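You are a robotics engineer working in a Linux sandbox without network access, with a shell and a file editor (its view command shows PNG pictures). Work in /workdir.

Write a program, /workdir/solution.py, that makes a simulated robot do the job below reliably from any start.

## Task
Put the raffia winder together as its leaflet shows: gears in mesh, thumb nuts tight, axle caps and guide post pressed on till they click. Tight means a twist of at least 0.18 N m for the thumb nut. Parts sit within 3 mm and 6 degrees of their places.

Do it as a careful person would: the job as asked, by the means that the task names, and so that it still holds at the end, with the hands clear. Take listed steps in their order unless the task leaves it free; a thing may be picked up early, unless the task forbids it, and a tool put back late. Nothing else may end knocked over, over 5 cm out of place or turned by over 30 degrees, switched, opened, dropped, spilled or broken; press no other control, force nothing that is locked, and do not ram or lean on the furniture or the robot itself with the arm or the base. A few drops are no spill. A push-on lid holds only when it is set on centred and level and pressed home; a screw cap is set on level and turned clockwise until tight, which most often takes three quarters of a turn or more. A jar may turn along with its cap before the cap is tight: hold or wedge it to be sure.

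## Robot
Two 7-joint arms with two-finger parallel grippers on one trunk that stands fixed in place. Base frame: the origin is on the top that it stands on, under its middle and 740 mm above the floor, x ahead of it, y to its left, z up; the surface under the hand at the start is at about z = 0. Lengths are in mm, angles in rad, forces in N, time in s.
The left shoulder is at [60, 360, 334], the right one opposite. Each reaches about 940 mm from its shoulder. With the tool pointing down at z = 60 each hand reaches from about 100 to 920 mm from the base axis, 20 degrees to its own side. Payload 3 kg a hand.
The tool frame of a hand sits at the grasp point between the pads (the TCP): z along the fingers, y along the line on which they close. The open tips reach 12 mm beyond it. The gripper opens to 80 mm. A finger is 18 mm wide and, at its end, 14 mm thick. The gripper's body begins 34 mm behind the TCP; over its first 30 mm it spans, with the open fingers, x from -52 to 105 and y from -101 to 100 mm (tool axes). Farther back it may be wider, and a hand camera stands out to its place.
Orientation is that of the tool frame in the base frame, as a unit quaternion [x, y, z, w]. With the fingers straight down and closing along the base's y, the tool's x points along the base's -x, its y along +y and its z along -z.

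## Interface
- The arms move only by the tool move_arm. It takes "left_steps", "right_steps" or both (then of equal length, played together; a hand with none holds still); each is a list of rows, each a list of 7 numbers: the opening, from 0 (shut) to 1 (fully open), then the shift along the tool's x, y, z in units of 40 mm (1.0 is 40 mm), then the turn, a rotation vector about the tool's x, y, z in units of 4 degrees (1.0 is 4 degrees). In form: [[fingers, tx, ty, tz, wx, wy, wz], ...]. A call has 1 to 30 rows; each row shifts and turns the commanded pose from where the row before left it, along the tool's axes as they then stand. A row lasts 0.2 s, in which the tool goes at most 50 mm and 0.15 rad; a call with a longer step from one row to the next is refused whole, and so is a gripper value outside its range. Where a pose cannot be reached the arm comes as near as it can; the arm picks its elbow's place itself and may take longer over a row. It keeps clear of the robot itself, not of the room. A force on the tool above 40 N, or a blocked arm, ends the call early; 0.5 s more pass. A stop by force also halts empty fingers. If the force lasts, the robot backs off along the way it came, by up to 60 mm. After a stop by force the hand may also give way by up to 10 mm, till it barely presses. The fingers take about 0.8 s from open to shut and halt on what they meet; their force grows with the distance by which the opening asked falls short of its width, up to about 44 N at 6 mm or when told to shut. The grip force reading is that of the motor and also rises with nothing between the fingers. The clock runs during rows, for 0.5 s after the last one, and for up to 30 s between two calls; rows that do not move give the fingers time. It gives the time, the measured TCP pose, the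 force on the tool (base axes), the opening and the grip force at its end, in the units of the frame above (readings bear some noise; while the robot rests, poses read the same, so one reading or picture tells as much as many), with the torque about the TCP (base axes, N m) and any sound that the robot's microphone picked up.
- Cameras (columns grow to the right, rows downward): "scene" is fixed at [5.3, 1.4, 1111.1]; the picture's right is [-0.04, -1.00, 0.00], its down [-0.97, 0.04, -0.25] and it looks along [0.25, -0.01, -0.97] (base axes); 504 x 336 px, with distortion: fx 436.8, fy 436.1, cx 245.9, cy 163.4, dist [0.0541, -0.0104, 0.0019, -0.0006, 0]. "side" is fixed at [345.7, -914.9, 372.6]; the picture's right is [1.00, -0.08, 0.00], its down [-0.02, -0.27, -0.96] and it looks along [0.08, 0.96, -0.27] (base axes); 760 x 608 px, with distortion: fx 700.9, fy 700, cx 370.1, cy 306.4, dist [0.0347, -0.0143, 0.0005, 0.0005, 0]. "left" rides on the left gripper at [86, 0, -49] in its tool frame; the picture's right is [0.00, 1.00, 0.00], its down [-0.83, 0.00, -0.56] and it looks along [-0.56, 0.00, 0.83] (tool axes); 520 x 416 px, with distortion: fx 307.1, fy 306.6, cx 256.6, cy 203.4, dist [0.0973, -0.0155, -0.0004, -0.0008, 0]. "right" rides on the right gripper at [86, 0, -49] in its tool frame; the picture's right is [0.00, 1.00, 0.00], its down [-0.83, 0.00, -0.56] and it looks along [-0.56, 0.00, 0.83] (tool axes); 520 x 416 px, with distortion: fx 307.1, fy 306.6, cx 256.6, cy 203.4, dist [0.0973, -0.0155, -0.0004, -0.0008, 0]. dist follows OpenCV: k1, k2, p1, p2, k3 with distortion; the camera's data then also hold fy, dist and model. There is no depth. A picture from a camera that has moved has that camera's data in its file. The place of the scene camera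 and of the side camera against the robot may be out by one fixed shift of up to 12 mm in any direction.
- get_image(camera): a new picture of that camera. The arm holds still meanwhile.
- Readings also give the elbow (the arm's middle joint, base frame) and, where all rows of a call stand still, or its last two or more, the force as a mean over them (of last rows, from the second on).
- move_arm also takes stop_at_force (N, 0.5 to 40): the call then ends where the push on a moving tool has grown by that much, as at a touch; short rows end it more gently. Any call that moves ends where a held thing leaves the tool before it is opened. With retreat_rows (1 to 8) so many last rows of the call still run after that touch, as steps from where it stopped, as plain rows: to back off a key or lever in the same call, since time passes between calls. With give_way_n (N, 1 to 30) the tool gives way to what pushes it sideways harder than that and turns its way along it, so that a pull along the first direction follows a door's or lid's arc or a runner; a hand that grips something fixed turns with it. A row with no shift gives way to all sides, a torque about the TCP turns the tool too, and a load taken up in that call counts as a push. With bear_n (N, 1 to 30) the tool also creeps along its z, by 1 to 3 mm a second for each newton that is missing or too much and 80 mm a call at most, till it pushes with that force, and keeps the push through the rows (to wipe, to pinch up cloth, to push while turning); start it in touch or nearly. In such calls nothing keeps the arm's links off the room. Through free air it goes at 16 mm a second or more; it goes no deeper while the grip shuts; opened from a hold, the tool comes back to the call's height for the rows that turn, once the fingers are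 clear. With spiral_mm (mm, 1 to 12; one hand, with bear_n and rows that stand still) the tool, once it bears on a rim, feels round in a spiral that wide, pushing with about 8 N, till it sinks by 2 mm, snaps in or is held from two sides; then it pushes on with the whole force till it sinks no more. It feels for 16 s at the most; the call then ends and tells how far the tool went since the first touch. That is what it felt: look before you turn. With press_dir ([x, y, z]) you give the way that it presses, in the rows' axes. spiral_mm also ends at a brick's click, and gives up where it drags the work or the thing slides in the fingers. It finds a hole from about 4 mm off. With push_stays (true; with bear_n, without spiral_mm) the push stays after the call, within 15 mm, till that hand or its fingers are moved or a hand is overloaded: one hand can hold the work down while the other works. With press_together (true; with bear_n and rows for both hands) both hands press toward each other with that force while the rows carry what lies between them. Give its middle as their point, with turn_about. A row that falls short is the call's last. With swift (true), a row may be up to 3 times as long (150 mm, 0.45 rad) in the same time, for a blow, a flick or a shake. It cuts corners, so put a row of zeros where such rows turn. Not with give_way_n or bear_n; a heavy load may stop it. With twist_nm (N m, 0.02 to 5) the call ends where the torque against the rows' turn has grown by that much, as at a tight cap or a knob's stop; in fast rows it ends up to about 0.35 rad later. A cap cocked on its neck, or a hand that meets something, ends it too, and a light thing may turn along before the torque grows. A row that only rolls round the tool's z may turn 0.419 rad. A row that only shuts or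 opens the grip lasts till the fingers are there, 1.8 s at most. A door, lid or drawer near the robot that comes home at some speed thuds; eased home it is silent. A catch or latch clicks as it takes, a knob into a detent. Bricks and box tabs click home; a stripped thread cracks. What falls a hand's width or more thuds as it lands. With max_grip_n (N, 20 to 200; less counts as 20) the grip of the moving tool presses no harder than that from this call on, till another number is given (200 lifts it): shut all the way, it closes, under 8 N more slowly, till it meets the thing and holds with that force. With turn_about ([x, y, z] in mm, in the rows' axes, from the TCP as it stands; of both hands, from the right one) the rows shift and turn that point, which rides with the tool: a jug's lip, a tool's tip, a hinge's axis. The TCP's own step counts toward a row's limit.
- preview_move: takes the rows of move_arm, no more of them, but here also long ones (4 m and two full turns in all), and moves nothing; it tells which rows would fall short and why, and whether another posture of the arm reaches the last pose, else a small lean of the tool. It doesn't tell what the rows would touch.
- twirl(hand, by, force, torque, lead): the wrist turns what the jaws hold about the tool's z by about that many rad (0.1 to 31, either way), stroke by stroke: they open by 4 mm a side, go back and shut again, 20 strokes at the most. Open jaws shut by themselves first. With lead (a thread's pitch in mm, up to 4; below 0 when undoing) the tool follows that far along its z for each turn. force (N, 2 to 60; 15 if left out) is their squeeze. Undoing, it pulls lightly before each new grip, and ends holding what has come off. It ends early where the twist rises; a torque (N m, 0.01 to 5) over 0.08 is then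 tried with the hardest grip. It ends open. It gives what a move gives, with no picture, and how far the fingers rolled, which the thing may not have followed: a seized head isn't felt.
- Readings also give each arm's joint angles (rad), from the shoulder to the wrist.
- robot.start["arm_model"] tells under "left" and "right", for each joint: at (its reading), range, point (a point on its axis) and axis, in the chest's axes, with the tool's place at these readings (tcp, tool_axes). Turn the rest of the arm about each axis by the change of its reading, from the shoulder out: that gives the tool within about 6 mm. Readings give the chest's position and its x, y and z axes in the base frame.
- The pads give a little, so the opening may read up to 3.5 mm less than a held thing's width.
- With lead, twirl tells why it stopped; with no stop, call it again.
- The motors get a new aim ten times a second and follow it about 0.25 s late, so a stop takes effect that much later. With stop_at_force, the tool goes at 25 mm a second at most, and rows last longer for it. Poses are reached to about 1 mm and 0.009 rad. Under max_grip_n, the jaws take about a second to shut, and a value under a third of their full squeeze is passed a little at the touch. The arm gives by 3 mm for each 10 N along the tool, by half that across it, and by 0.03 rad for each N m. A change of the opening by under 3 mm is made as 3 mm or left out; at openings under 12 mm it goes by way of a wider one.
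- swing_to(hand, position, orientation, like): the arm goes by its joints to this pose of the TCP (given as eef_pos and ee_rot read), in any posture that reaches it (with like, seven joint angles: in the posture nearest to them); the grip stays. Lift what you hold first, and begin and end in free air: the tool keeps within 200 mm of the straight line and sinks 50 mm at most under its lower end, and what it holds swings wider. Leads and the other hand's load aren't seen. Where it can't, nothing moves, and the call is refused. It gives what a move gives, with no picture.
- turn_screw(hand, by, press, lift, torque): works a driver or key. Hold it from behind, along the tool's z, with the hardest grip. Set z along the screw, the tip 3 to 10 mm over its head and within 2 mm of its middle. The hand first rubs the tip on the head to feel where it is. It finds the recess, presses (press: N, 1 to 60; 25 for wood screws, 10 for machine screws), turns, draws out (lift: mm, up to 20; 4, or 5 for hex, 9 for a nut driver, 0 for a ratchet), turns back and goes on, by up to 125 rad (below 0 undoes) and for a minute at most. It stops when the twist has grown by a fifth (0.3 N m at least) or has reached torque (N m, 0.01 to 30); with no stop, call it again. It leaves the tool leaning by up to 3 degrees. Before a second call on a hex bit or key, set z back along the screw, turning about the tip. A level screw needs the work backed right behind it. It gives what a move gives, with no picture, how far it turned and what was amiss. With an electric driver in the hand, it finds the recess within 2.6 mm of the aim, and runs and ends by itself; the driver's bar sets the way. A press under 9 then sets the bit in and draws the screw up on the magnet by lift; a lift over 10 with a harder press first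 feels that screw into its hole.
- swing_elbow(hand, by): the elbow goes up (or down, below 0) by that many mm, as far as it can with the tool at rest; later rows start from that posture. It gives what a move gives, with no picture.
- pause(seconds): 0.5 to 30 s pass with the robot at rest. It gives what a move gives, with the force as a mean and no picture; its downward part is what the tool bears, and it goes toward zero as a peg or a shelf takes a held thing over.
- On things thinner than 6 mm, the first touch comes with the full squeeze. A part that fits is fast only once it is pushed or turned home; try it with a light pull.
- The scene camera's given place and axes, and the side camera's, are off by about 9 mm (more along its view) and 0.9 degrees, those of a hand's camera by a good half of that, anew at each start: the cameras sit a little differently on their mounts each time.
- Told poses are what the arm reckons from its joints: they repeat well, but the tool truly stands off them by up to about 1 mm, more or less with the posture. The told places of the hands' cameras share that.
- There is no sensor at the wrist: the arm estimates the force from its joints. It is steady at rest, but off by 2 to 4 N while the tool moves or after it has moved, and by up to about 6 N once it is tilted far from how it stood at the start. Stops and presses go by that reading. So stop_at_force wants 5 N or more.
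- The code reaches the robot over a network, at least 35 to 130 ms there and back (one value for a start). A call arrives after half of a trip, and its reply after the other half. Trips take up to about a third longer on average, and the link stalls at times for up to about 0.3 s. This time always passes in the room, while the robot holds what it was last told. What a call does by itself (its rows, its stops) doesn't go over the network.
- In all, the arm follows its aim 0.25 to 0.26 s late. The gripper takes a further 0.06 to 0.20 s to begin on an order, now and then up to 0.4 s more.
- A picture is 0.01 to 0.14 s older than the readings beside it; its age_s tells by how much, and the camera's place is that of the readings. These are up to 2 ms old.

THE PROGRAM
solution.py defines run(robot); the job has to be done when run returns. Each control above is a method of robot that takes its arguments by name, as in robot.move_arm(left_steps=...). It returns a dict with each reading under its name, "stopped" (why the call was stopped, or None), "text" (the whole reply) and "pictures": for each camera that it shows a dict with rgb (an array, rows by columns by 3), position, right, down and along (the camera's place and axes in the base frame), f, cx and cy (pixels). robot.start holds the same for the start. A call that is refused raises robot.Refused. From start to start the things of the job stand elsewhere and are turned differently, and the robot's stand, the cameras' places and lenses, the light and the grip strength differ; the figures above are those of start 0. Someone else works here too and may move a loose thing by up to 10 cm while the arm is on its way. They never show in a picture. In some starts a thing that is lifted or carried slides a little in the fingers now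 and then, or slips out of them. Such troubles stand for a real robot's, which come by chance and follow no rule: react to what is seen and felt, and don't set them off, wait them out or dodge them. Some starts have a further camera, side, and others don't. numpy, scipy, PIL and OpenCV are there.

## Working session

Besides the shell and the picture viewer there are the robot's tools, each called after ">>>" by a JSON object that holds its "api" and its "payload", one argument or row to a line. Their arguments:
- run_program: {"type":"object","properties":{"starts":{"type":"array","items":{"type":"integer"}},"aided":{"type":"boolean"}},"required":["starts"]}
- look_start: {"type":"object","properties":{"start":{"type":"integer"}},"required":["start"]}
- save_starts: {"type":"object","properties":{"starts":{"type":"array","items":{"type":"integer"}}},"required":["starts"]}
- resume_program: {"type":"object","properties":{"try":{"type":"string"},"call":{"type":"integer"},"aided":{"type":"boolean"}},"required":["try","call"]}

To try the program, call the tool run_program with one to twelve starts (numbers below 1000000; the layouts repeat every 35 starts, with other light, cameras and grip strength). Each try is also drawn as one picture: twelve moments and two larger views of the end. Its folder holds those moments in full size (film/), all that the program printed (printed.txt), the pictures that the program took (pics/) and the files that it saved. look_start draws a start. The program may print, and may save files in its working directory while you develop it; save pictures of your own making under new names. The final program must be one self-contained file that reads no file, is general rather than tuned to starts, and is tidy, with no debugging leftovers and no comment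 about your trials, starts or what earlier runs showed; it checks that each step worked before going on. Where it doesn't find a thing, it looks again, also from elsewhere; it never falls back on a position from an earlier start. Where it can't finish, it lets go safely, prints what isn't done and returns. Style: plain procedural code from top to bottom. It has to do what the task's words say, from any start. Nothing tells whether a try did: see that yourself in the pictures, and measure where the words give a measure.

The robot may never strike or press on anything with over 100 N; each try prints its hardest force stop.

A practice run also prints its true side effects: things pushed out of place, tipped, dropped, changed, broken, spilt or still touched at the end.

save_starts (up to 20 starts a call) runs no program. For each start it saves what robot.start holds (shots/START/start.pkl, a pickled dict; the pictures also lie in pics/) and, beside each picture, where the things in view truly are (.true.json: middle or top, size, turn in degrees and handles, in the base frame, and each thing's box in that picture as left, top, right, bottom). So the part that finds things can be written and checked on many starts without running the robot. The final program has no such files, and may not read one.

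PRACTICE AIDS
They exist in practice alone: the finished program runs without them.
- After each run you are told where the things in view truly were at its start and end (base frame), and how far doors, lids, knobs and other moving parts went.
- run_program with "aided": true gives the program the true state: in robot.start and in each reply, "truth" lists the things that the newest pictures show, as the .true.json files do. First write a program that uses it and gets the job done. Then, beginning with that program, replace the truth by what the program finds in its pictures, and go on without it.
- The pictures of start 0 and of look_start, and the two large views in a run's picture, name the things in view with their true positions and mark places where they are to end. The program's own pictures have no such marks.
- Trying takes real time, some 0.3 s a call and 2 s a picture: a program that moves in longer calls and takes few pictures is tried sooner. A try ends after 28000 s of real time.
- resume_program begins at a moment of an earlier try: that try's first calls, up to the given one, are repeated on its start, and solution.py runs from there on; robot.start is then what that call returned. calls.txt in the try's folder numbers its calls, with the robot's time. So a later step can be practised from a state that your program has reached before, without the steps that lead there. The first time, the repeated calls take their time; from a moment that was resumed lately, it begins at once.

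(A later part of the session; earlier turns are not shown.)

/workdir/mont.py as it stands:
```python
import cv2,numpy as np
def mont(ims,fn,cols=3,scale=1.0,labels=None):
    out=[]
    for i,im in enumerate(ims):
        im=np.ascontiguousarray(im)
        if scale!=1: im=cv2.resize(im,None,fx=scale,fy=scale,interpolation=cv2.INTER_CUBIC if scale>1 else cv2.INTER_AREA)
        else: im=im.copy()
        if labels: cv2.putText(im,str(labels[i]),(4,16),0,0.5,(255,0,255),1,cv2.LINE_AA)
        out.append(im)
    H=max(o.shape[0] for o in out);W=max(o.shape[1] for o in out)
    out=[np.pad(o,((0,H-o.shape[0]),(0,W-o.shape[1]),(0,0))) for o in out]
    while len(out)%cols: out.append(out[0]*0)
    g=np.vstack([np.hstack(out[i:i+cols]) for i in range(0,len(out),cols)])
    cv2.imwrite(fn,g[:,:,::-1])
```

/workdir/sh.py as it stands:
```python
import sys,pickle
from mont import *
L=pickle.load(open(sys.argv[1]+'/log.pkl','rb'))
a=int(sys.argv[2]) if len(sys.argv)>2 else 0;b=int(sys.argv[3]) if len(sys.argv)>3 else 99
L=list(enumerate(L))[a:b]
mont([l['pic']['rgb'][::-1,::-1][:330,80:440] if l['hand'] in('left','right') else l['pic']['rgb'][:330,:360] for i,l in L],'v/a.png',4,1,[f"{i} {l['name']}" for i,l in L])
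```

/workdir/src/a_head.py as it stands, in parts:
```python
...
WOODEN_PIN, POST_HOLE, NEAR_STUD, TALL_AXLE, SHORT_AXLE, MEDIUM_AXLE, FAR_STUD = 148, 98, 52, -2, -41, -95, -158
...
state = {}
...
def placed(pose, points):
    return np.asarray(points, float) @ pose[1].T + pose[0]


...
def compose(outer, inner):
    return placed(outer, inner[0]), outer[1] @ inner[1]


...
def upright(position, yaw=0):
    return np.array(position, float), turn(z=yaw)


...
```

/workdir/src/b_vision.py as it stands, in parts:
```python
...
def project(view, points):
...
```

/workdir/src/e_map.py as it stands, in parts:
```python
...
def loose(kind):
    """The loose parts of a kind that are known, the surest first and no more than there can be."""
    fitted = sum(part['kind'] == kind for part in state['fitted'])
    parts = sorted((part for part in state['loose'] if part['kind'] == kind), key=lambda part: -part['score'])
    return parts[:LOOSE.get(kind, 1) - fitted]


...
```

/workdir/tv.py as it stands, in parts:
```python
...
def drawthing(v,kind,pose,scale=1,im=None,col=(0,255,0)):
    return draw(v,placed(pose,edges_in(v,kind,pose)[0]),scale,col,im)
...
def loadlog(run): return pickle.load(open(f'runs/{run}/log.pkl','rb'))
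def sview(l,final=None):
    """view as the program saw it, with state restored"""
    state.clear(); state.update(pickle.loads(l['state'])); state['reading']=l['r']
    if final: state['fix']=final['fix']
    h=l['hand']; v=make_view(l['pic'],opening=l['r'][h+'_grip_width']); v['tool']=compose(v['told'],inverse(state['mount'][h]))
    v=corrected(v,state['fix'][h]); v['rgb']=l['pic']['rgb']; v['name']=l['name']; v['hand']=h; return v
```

```bash
cd /workdir; cat > pr.sh <<'E'
cut -c1-${2:-230} runs/$1*/printed.txt | sed 's/the force on the tool changed by as much as was asked.*comma[a-z]*/FORCE/; s/move_ //; s/ |  | $//'
E
sh pr.sh 023 | tail -n +12
```

```text
[329] lowered to 57.6 off [0.4 0.2]
[330]   r [385.3 -92.8  74.6] F [-0.5 -1.  -0.9] Mz 0.23 w 34.5
[331]   r [384.9 -93.3  69.2] F [-0.1 -1.6 -1.6] Mz 0.24 w 34.5
[332] start turned 0 sum 0 z [58.0, 72.0] dt 572.4 tool yaw 12.2 grip 0.0 [ 0.3  0.2  0.3  2.6 -0.3  0.3  0.7]
[333]   r [385.1 -93.4  69.2] F [ 2.2 -1.6 -2. ] Mz 0.11 w 25.3
[334] (34, 22.5, 0, 0) turned 181.0 sum 181.0 z [57.0, 71.0] dt 6.1 tool yaw 12.1 grip 20.7 [ 0.3  0.2  0.3  2.6 -0.3  0.3  0.7]
[335]   r [384.9 -93.4  68.8] F [ 3.6 -0.5 -1.6] Mz 0.07 w 25.3
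[336] (34, 22.5, 1, 1) turned 192.0 sum 373.0 z [57.0, 71.0] dt 7.2 tool yaw 12.2 grip 21.4 [ 0.3  0.2  0.3  2.6 -0.3  0.3  0.7]
[337]   r [385.4 -93.4  69.1] F [ 2.5 -0.9 -0.8] Mz 0.0 w 24.8
[338] (34, 22.5, 2, 2) turned 190.0 sum 563.0 z [56.0, 70.0] dt 7.7 tool yaw 12.0 grip 21.5 [ 0.3  0.2  0.3  2.6 -0.3  0.3  0.7]
[339]   r [385.4 -93.3  69.2] F [ 1.1 -1.2 -1.5] Mz 0.18 w 24.8
[340] (34, 22.5, 2, 0) turned 179.0 sum 742.0 z [56.0, 70.0] dt 7.4 tool yaw 12.4 grip 21.4 [ 0.3  0.2  0.3  2.6 -0.3  0.3  0.7]
[341]   r [384.7 -93.5  69.2] F [-0.2 -0.2 -0.8] Mz 0.14 w 25.2
[342] (34, 22.5, 0, 2) turned 185.0 sum 927.0 z [55.0, 69.0] dt 7.2 tool yaw 12.5 grip 20.6 [ 0.3  0.2  0.3  2.6 -0.3  0.3  0.7]
[343]   r [384.8 -93.4  68.8] F [ 1.2 -2.1 -0.9] Mz 0.15 w 25.0
[344] (34, 20, 1, 1) turned 192.0 sum 1119.0 z [55.0, 69.0] dt 7.5 tool yaw 12.3 grip 37.9 [ 0.3  0.2  0.3  2.6 -0.3  0.3  0.7]
[345]   r [385.  -93.4  68.7] F [ 4.1 -1.5  0. ] Mz 0.16 w 24.5
[346] (34, 0, 1, 1) turned 193.0 sum 1312.0 z [54.0, 68.0] dt 7.1 tool yaw 12.0 grip 44.0 [ 0.3  0.2  0.3  2.6 -0.3  0.3  0.7]
[347]   r [385.  -93.4  68.9] F [ 4.  -1.7 -1. ] Mz -0.01 w 25.0
[348] (31, 22.5, 1, 1) turned 186.0 sum 1498.0 z [54.0, 68.0] dt 7.5 tool yaw 12.0 grip 19.9 [ 0.3  0.2  0.3  2.6 -0.3  0.3  0.7]
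[349]   r [385.1 -93.4  69.1] F [ 2.7 -1.1 -0.8] Mz 0.12 w 25.3
[350] (34, 22.5, 1, 1) turned 190.0 sum 1688.0 z [53.0, 67.0] dt 7.2 tool yaw 12.2 grip 21.4 [ 0.3  0.2  0.3  2.6 -0.3  0.3  0.7]
[351]   r [384.9 -93.4  68.8] F [ 2.  -2.1 -0.7] Mz 0.05 w 24.8
[352] (34, 22.5, 2, 2) turned 193.0 sum 1881.0 z [53.0, 67.0] dt 7.5 tool yaw 12.3 grip 17.7 [ 0.3  0.2  0.3  2.6 -0.3  0.3  0.7]
[353]   r [384.8 -93.5  68.7] F [ 1.9 -1.3 -0.9] Mz 0.12 w 24.7
[354] (34, 22.5, 2, 2) turned 182.0 sum 2063.0 z [52.0, 66.0] dt 7.3 tool yaw 12.1 grip 21.5 [ 0.3  0.2  0.3  2.6 -0.3  0.3  0.7]
[355]   r [384.6 -93.5  68.7] F [-1.7 -1.8 -1.3] Mz 0.16 w 24.8
[356] (34, 22.5, 2, 2) turned 85.0 sum 2148.0 z [52.0, 66.0] dt 7.8 tool yaw 12.4 grip 17.4 [ 0.3  0.2  0.3  2.6 -0.3  0.3  0.7]
[357]   r [384.6 -94.1  68.6] F [ 2.4 -1.2  0.8] Mz -0.02 w 24.8
[358]   r [384.7 -93.9  68.6] F [-1.5 -0.9  0.8] Mz 0.23 w 24.7
[359]   r [384.6 -93.9  68.6] F [-1.5 -1.1  0.1] Mz 0.19 w 24.5
[360]   r [384.7 -93.7  68.6] F [-0.2 -1.2  0.7] Mz 0.26 w 24.5
[361]   r [384.8 -93.6  68.5] F [ 1.2 -2.5  0.6] Mz 0.44 w 24.5
[362]   r [384.7 -93.6  68.5] F [-0.8 -0.2 -0.8] Mz 0.31 w 24.5
[363]   r [384.6 -93.6  68.7] F [-1.  -1.2 -0.7] Mz 0.33 w 24.5
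[364]   r [384.7 -93.7  68.8] F [ 0.2 -2.3 -0.4] Mz 0.53 w 24.8
[365]   r [384.8 -93.7  68.9] F [-0.2 -0.3  0.4] Mz 0.08 w 24.8
[366] slow turned 16.0 sum 2164.0 z [52.0, 66.0] dt 14.5 tool yaw 12.5 grip 43.7 [ 0.3  0.2  0.3  2.6 -0.2  0.3  0.6]
[367]   r [384.5 -94.4  70.4] F [-1.6 -5.5  2.5] Mz 0.04 w 24.5
[368]   r [385.1 -93.5  70.4] F [ 2.5 -4.   2.4] Mz 0.59 w 24.5
[369]   r [385.2 -93.3  70.3] F [ 0.5 -3.9  1.4] Mz 0.57 w 24.8
[370]   r [385.1 -93.5  70.2] F [ 2.9 -0.1  1.8] Mz 0.48 w 24.8
[371]   r [384.8 -93.7  70. ] F [ 1.3 -2.9  2.3] Mz 0.13 w 24.7
[372]   r [384.6 -93.8  69.9] F [-0.9 -1.5  1.3] Mz 0.15 w 24.5
[373]   r [384.8 -93.8  69.7] F [ 0.  -2.8  3.9] Mz 0.39 w 24.5
[374]   r [384.6 -93.8  69.6] F [-0.7 -0.5  3.5] Mz 0.34 w 24.8
[375]   r [384.7 -93.7  69.4] F [ 0.9 -1.8  2.4] Mz 0.19 w 24.8
[376] slow turned 2.0 sum 2166.0 z [52.0, 66.0] dt 14.2 tool yaw 12.7 grip 44.0 [ 0.4  0.2  0.3  2.6 -0.2  0.3  0.6]
[377]   r [384.8 -94.1  68.7] F [ 1.8 -2.2 -0.7] Mz 0.12 w 24.8
[378]   r [384.9 -94.   68.7] F [ 0.  -1.1  1.2] Mz -0.05 w 24.8 | row 2 (right hand): the torque grew by the amount asked; the commanded pose is now t | 
[379] 0.2 turned 0.0 sum 2166.0 z [52.0, 66.0] dt 4.8 tool yaw 47.9 grip 44.0 [ 0.2  0.2  0.4  2.6 -0.3  0.3  0.1]
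[380]   r [385.1 -93.7  68.6] F [ 3.4 -0.8 -0.5] Mz 0.05 w 24.5
[381]   r [385.1 -93.8  68.6] F [ 0.2 -1.2 -1.2] Mz -0.19 w 24.5 | row 2 (right hand): the torque grew by the amount asked; the commanded pose is now t | 
[382] 0.3 turned 1.0 sum 2167.0 z [52.0, 66.0] dt 4.6 tool yaw 84.2 grip 44.3 [ 0.1  0.3  0.5  2.6 -0.4  0.3 -0.5]
[383]   r [385.2 -93.7  68.3] F [ 2.  -0.9 -0.7] Mz -0.08 w 24.5
[384]   r [385.  -93.3  68.3] F [ 0.5 -1.2 -0.4] Mz -0.26 w 24.5 | row 3 (right hand): the torque grew by the amount asked; the commanded pose is now t | 
[385] 0.4 turned 0.0 sum 2167.0 z [52.0, 66.0] dt 4.7 tool yaw 116.7 grip 43.4 [-0.   0.3  0.6  2.6 -0.5  0.3 -1. ]
[385] end t 702.7 cpu 3
```

```bash
cd /workdir; export OMP_NUM_THREADS=1 OPENBLAS_NUM_THREADS=1; cat > q.py <<'E'
from tv import *
L=loadlog('022_start0')
print([(i,l['name']) for i,l in enumerate(L)]);print(L[-1]['r'].keys())
E
python q.py; python sh.py runs/022_start0 13 33; cp v/a.png v/b.png; python sh.py runs/022_start0 33 53
```

```text
[(0, '321 nut'), (1, '327 nut'), (2, '350 nut'), (3, '352 nut'), (4, '354 nut'), (5, '356 nut'), (6, '358 nut'), (7, '360 nut'), (8, '362 nut'), (9, '364 nut'), (10, '366 nut'), (11, '368 nut'), (12, '370 nut'), (13, '373 nut'), (14, '376 nut'), (15, '382 nut'), (16, '417 nut'), (17, '423 reel'), (18, '429 reel'), (19, '437 reel'), (20, '440 wheel'), (21, '446 wheel'), (22, '454 wheel'), (23, '457 core'), (24, '463 core'), (25, '469 core'), (26, '475 core'), (27, '483 core'), (28, '489 flange'), (29, '495 flange'), (30, '500 flange'), (31, '503 cap'), (32, '509 cap'), (33, '515 cap'), (34, '517 cap'), (35, '520 cap'), (36, '523 cap'), (37, '529 cap'), (38, '535 cap'), (39, '537 cap'), (40, '540 cap'), (41, '545 spool'), (42, '551 spool'), (43, '557 spool'), (44, '563 spool'),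 (45, '571 spool'), (46, '574 post'), (47, '580 post'), (48, '586 post'), (49, '588 post'), (50, '591 post')]
dict_keys(['stopped', 'text', 't', 'left_eef_pos', 'left_ee_rot', 'left_force', 'left_moment', 'left_grip_width', 'left_grasp_force', 'left_joint angles', 'left_elbow', 'right_eef_pos', 'right_ee_rot', 'right_force', 'right_moment', 'right_grip_width', 'right_grasp_force', 'right_joint angles', 'right_elbow', 'chest position', 'chest axes', 'taken', 'truth', 'arm_model', 'every row is in reach', 'left_mean force', 'right_mean force', "right joints allow a turn about the tool's z of", 'stopped in row 4 (right hand)', "left joints allow a turn about the tool's z of", 'stopped in row 8 (left hand)', 'heard', 'stopped in row 9 (left hand)', 'stopped in row 4 (left hand)'])
```

View /workdir/v/b.png

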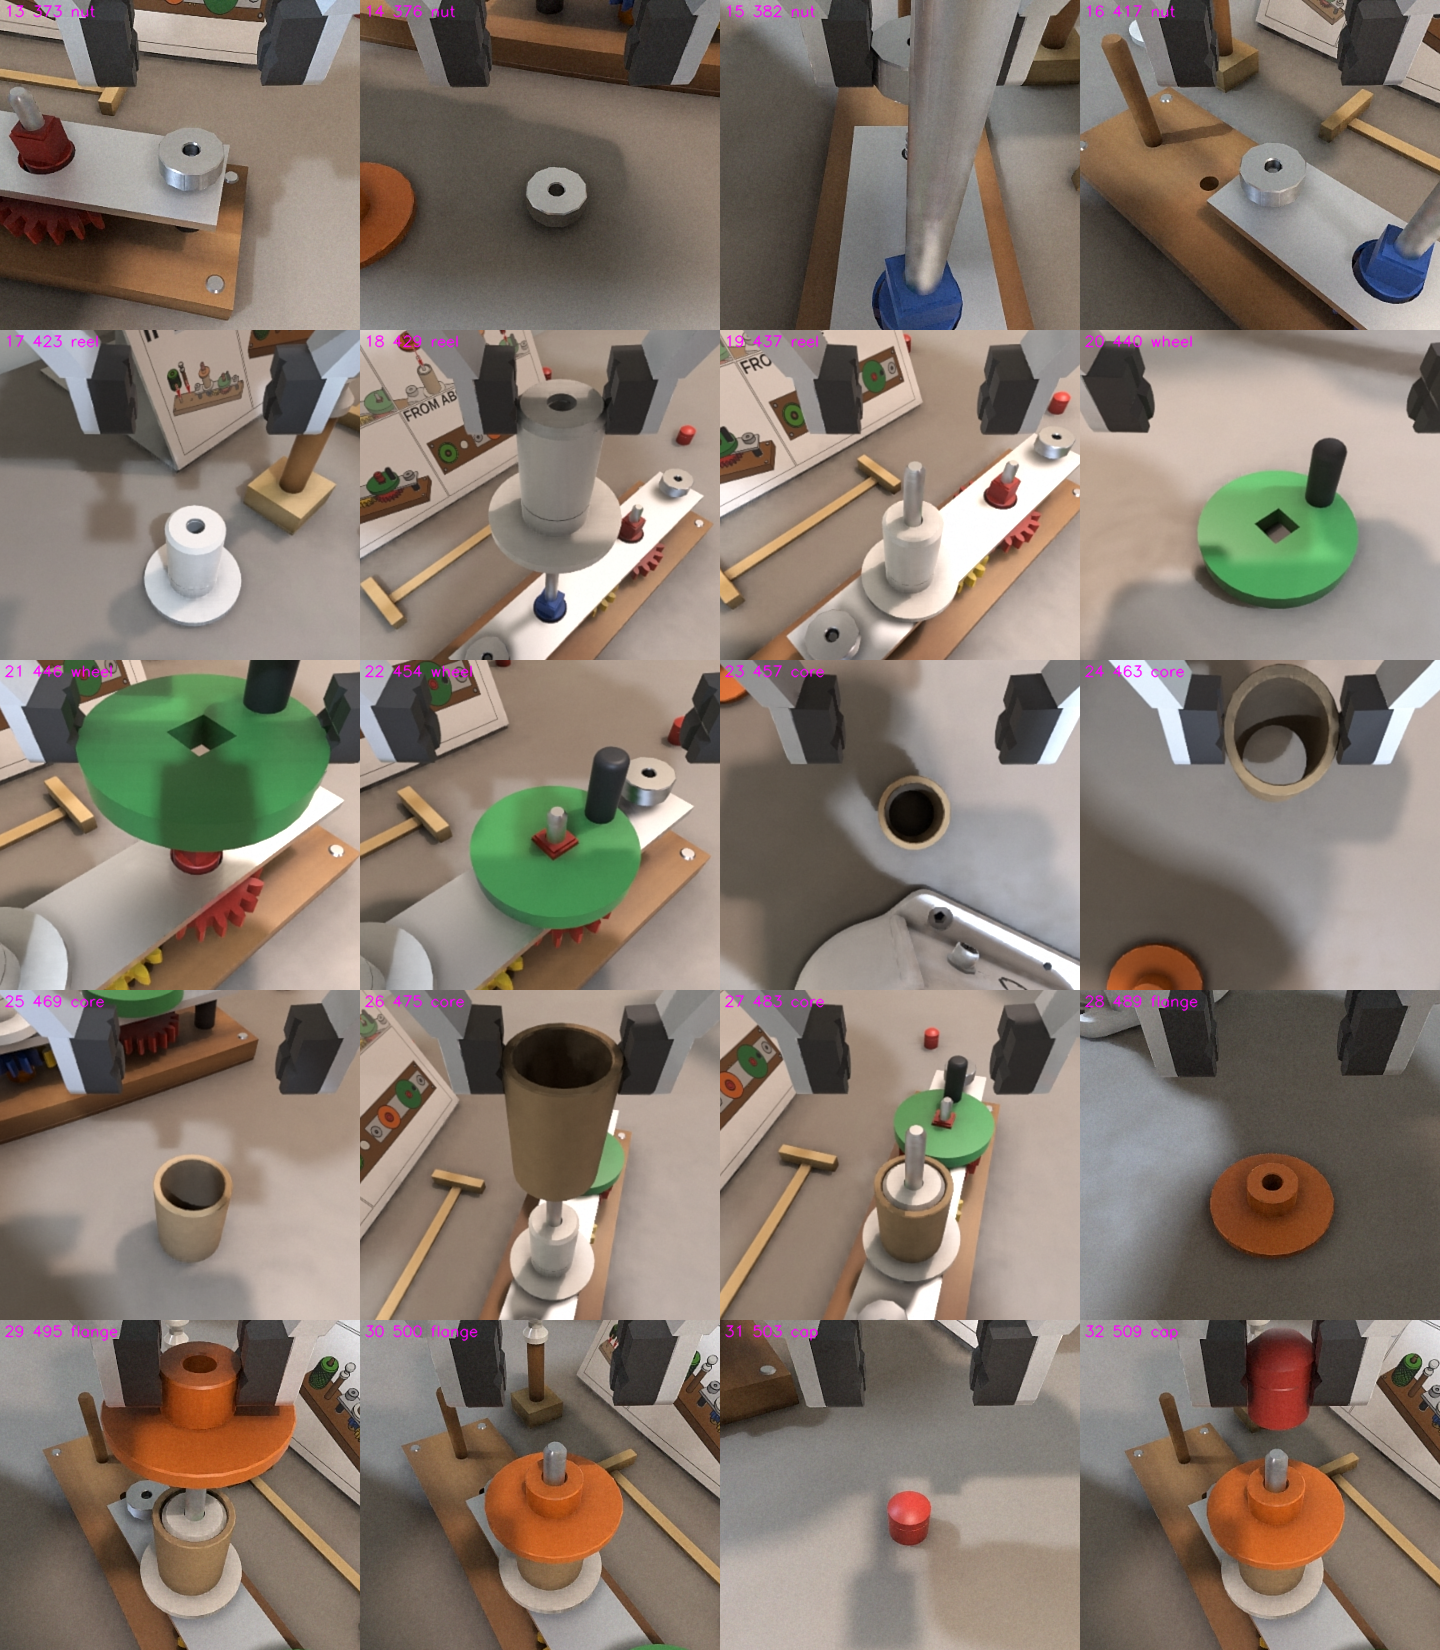

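View /workdir/v/a.png

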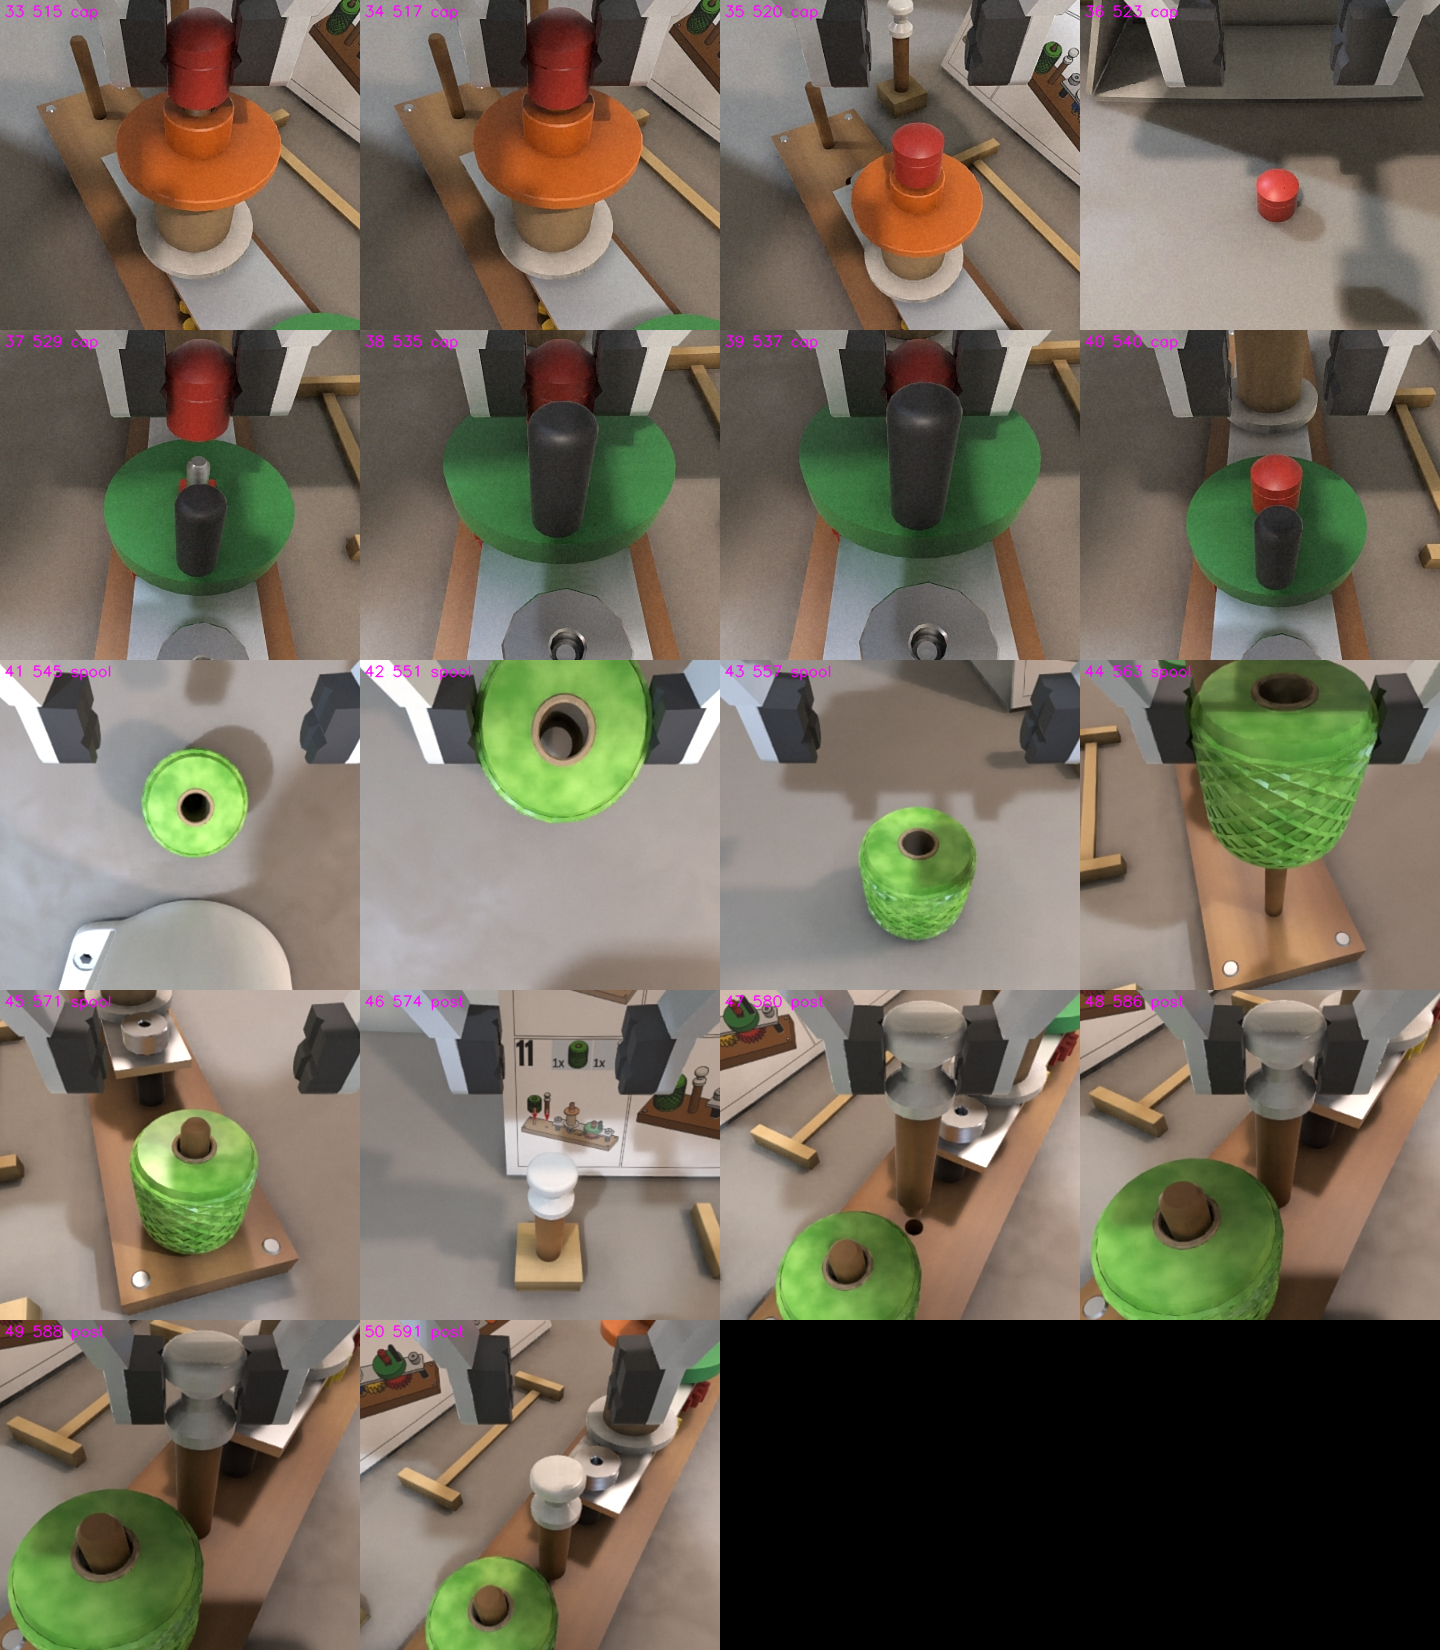

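```bash
cd /workdir; df -h . | tail -1; du -sh runs; export OMP_NUM_THREADS=1 OPENBLAS_NUM_THREADS=1; cat > q.py <<'E'
from tv import *
L=loadlog('022_start0')
print(repr(L[-1]['r']['heard']))
ims=[]
for i,kind,place,z in [(31,'cap',None,0),(32,'cap',None,None),(35,'cap',TALL_AXLE,126),(40,'cap',MEDIUM_AXLE,70),(46,'post',None,0),(47,'post',None,None),(50,'post',POST_HOLE,0),(16,'nut',NEAR_STUD,52)]:
    v=sview(L[i]);h=v['hand']
    if place is not None: pose=compose(state['kit'][h],upright([0,place,z]))
    elif z is None: pose=compose(v['tool'],state['load'][h]['grip'])
    else: pose=min(loose(kind),key=lambda p:np.linalg.norm(p['pose'][0]-v['tool'][0]))['pose']
    im=drawthing(v,kind,pose,3)
    c=project(v,placed(pose,[0,0,10 if kind!='post' else 65]))*3
    ims.append(cv2.getRectSubPix(im,(400,640),tuple(map(float,c)))[::-1,::-1].copy())
mont(ims,'v/a.png',4)
E
python q.py
```

```text
/dev/vda        252G  2.2G   80G   3% /
555M	runs
'snap'
```

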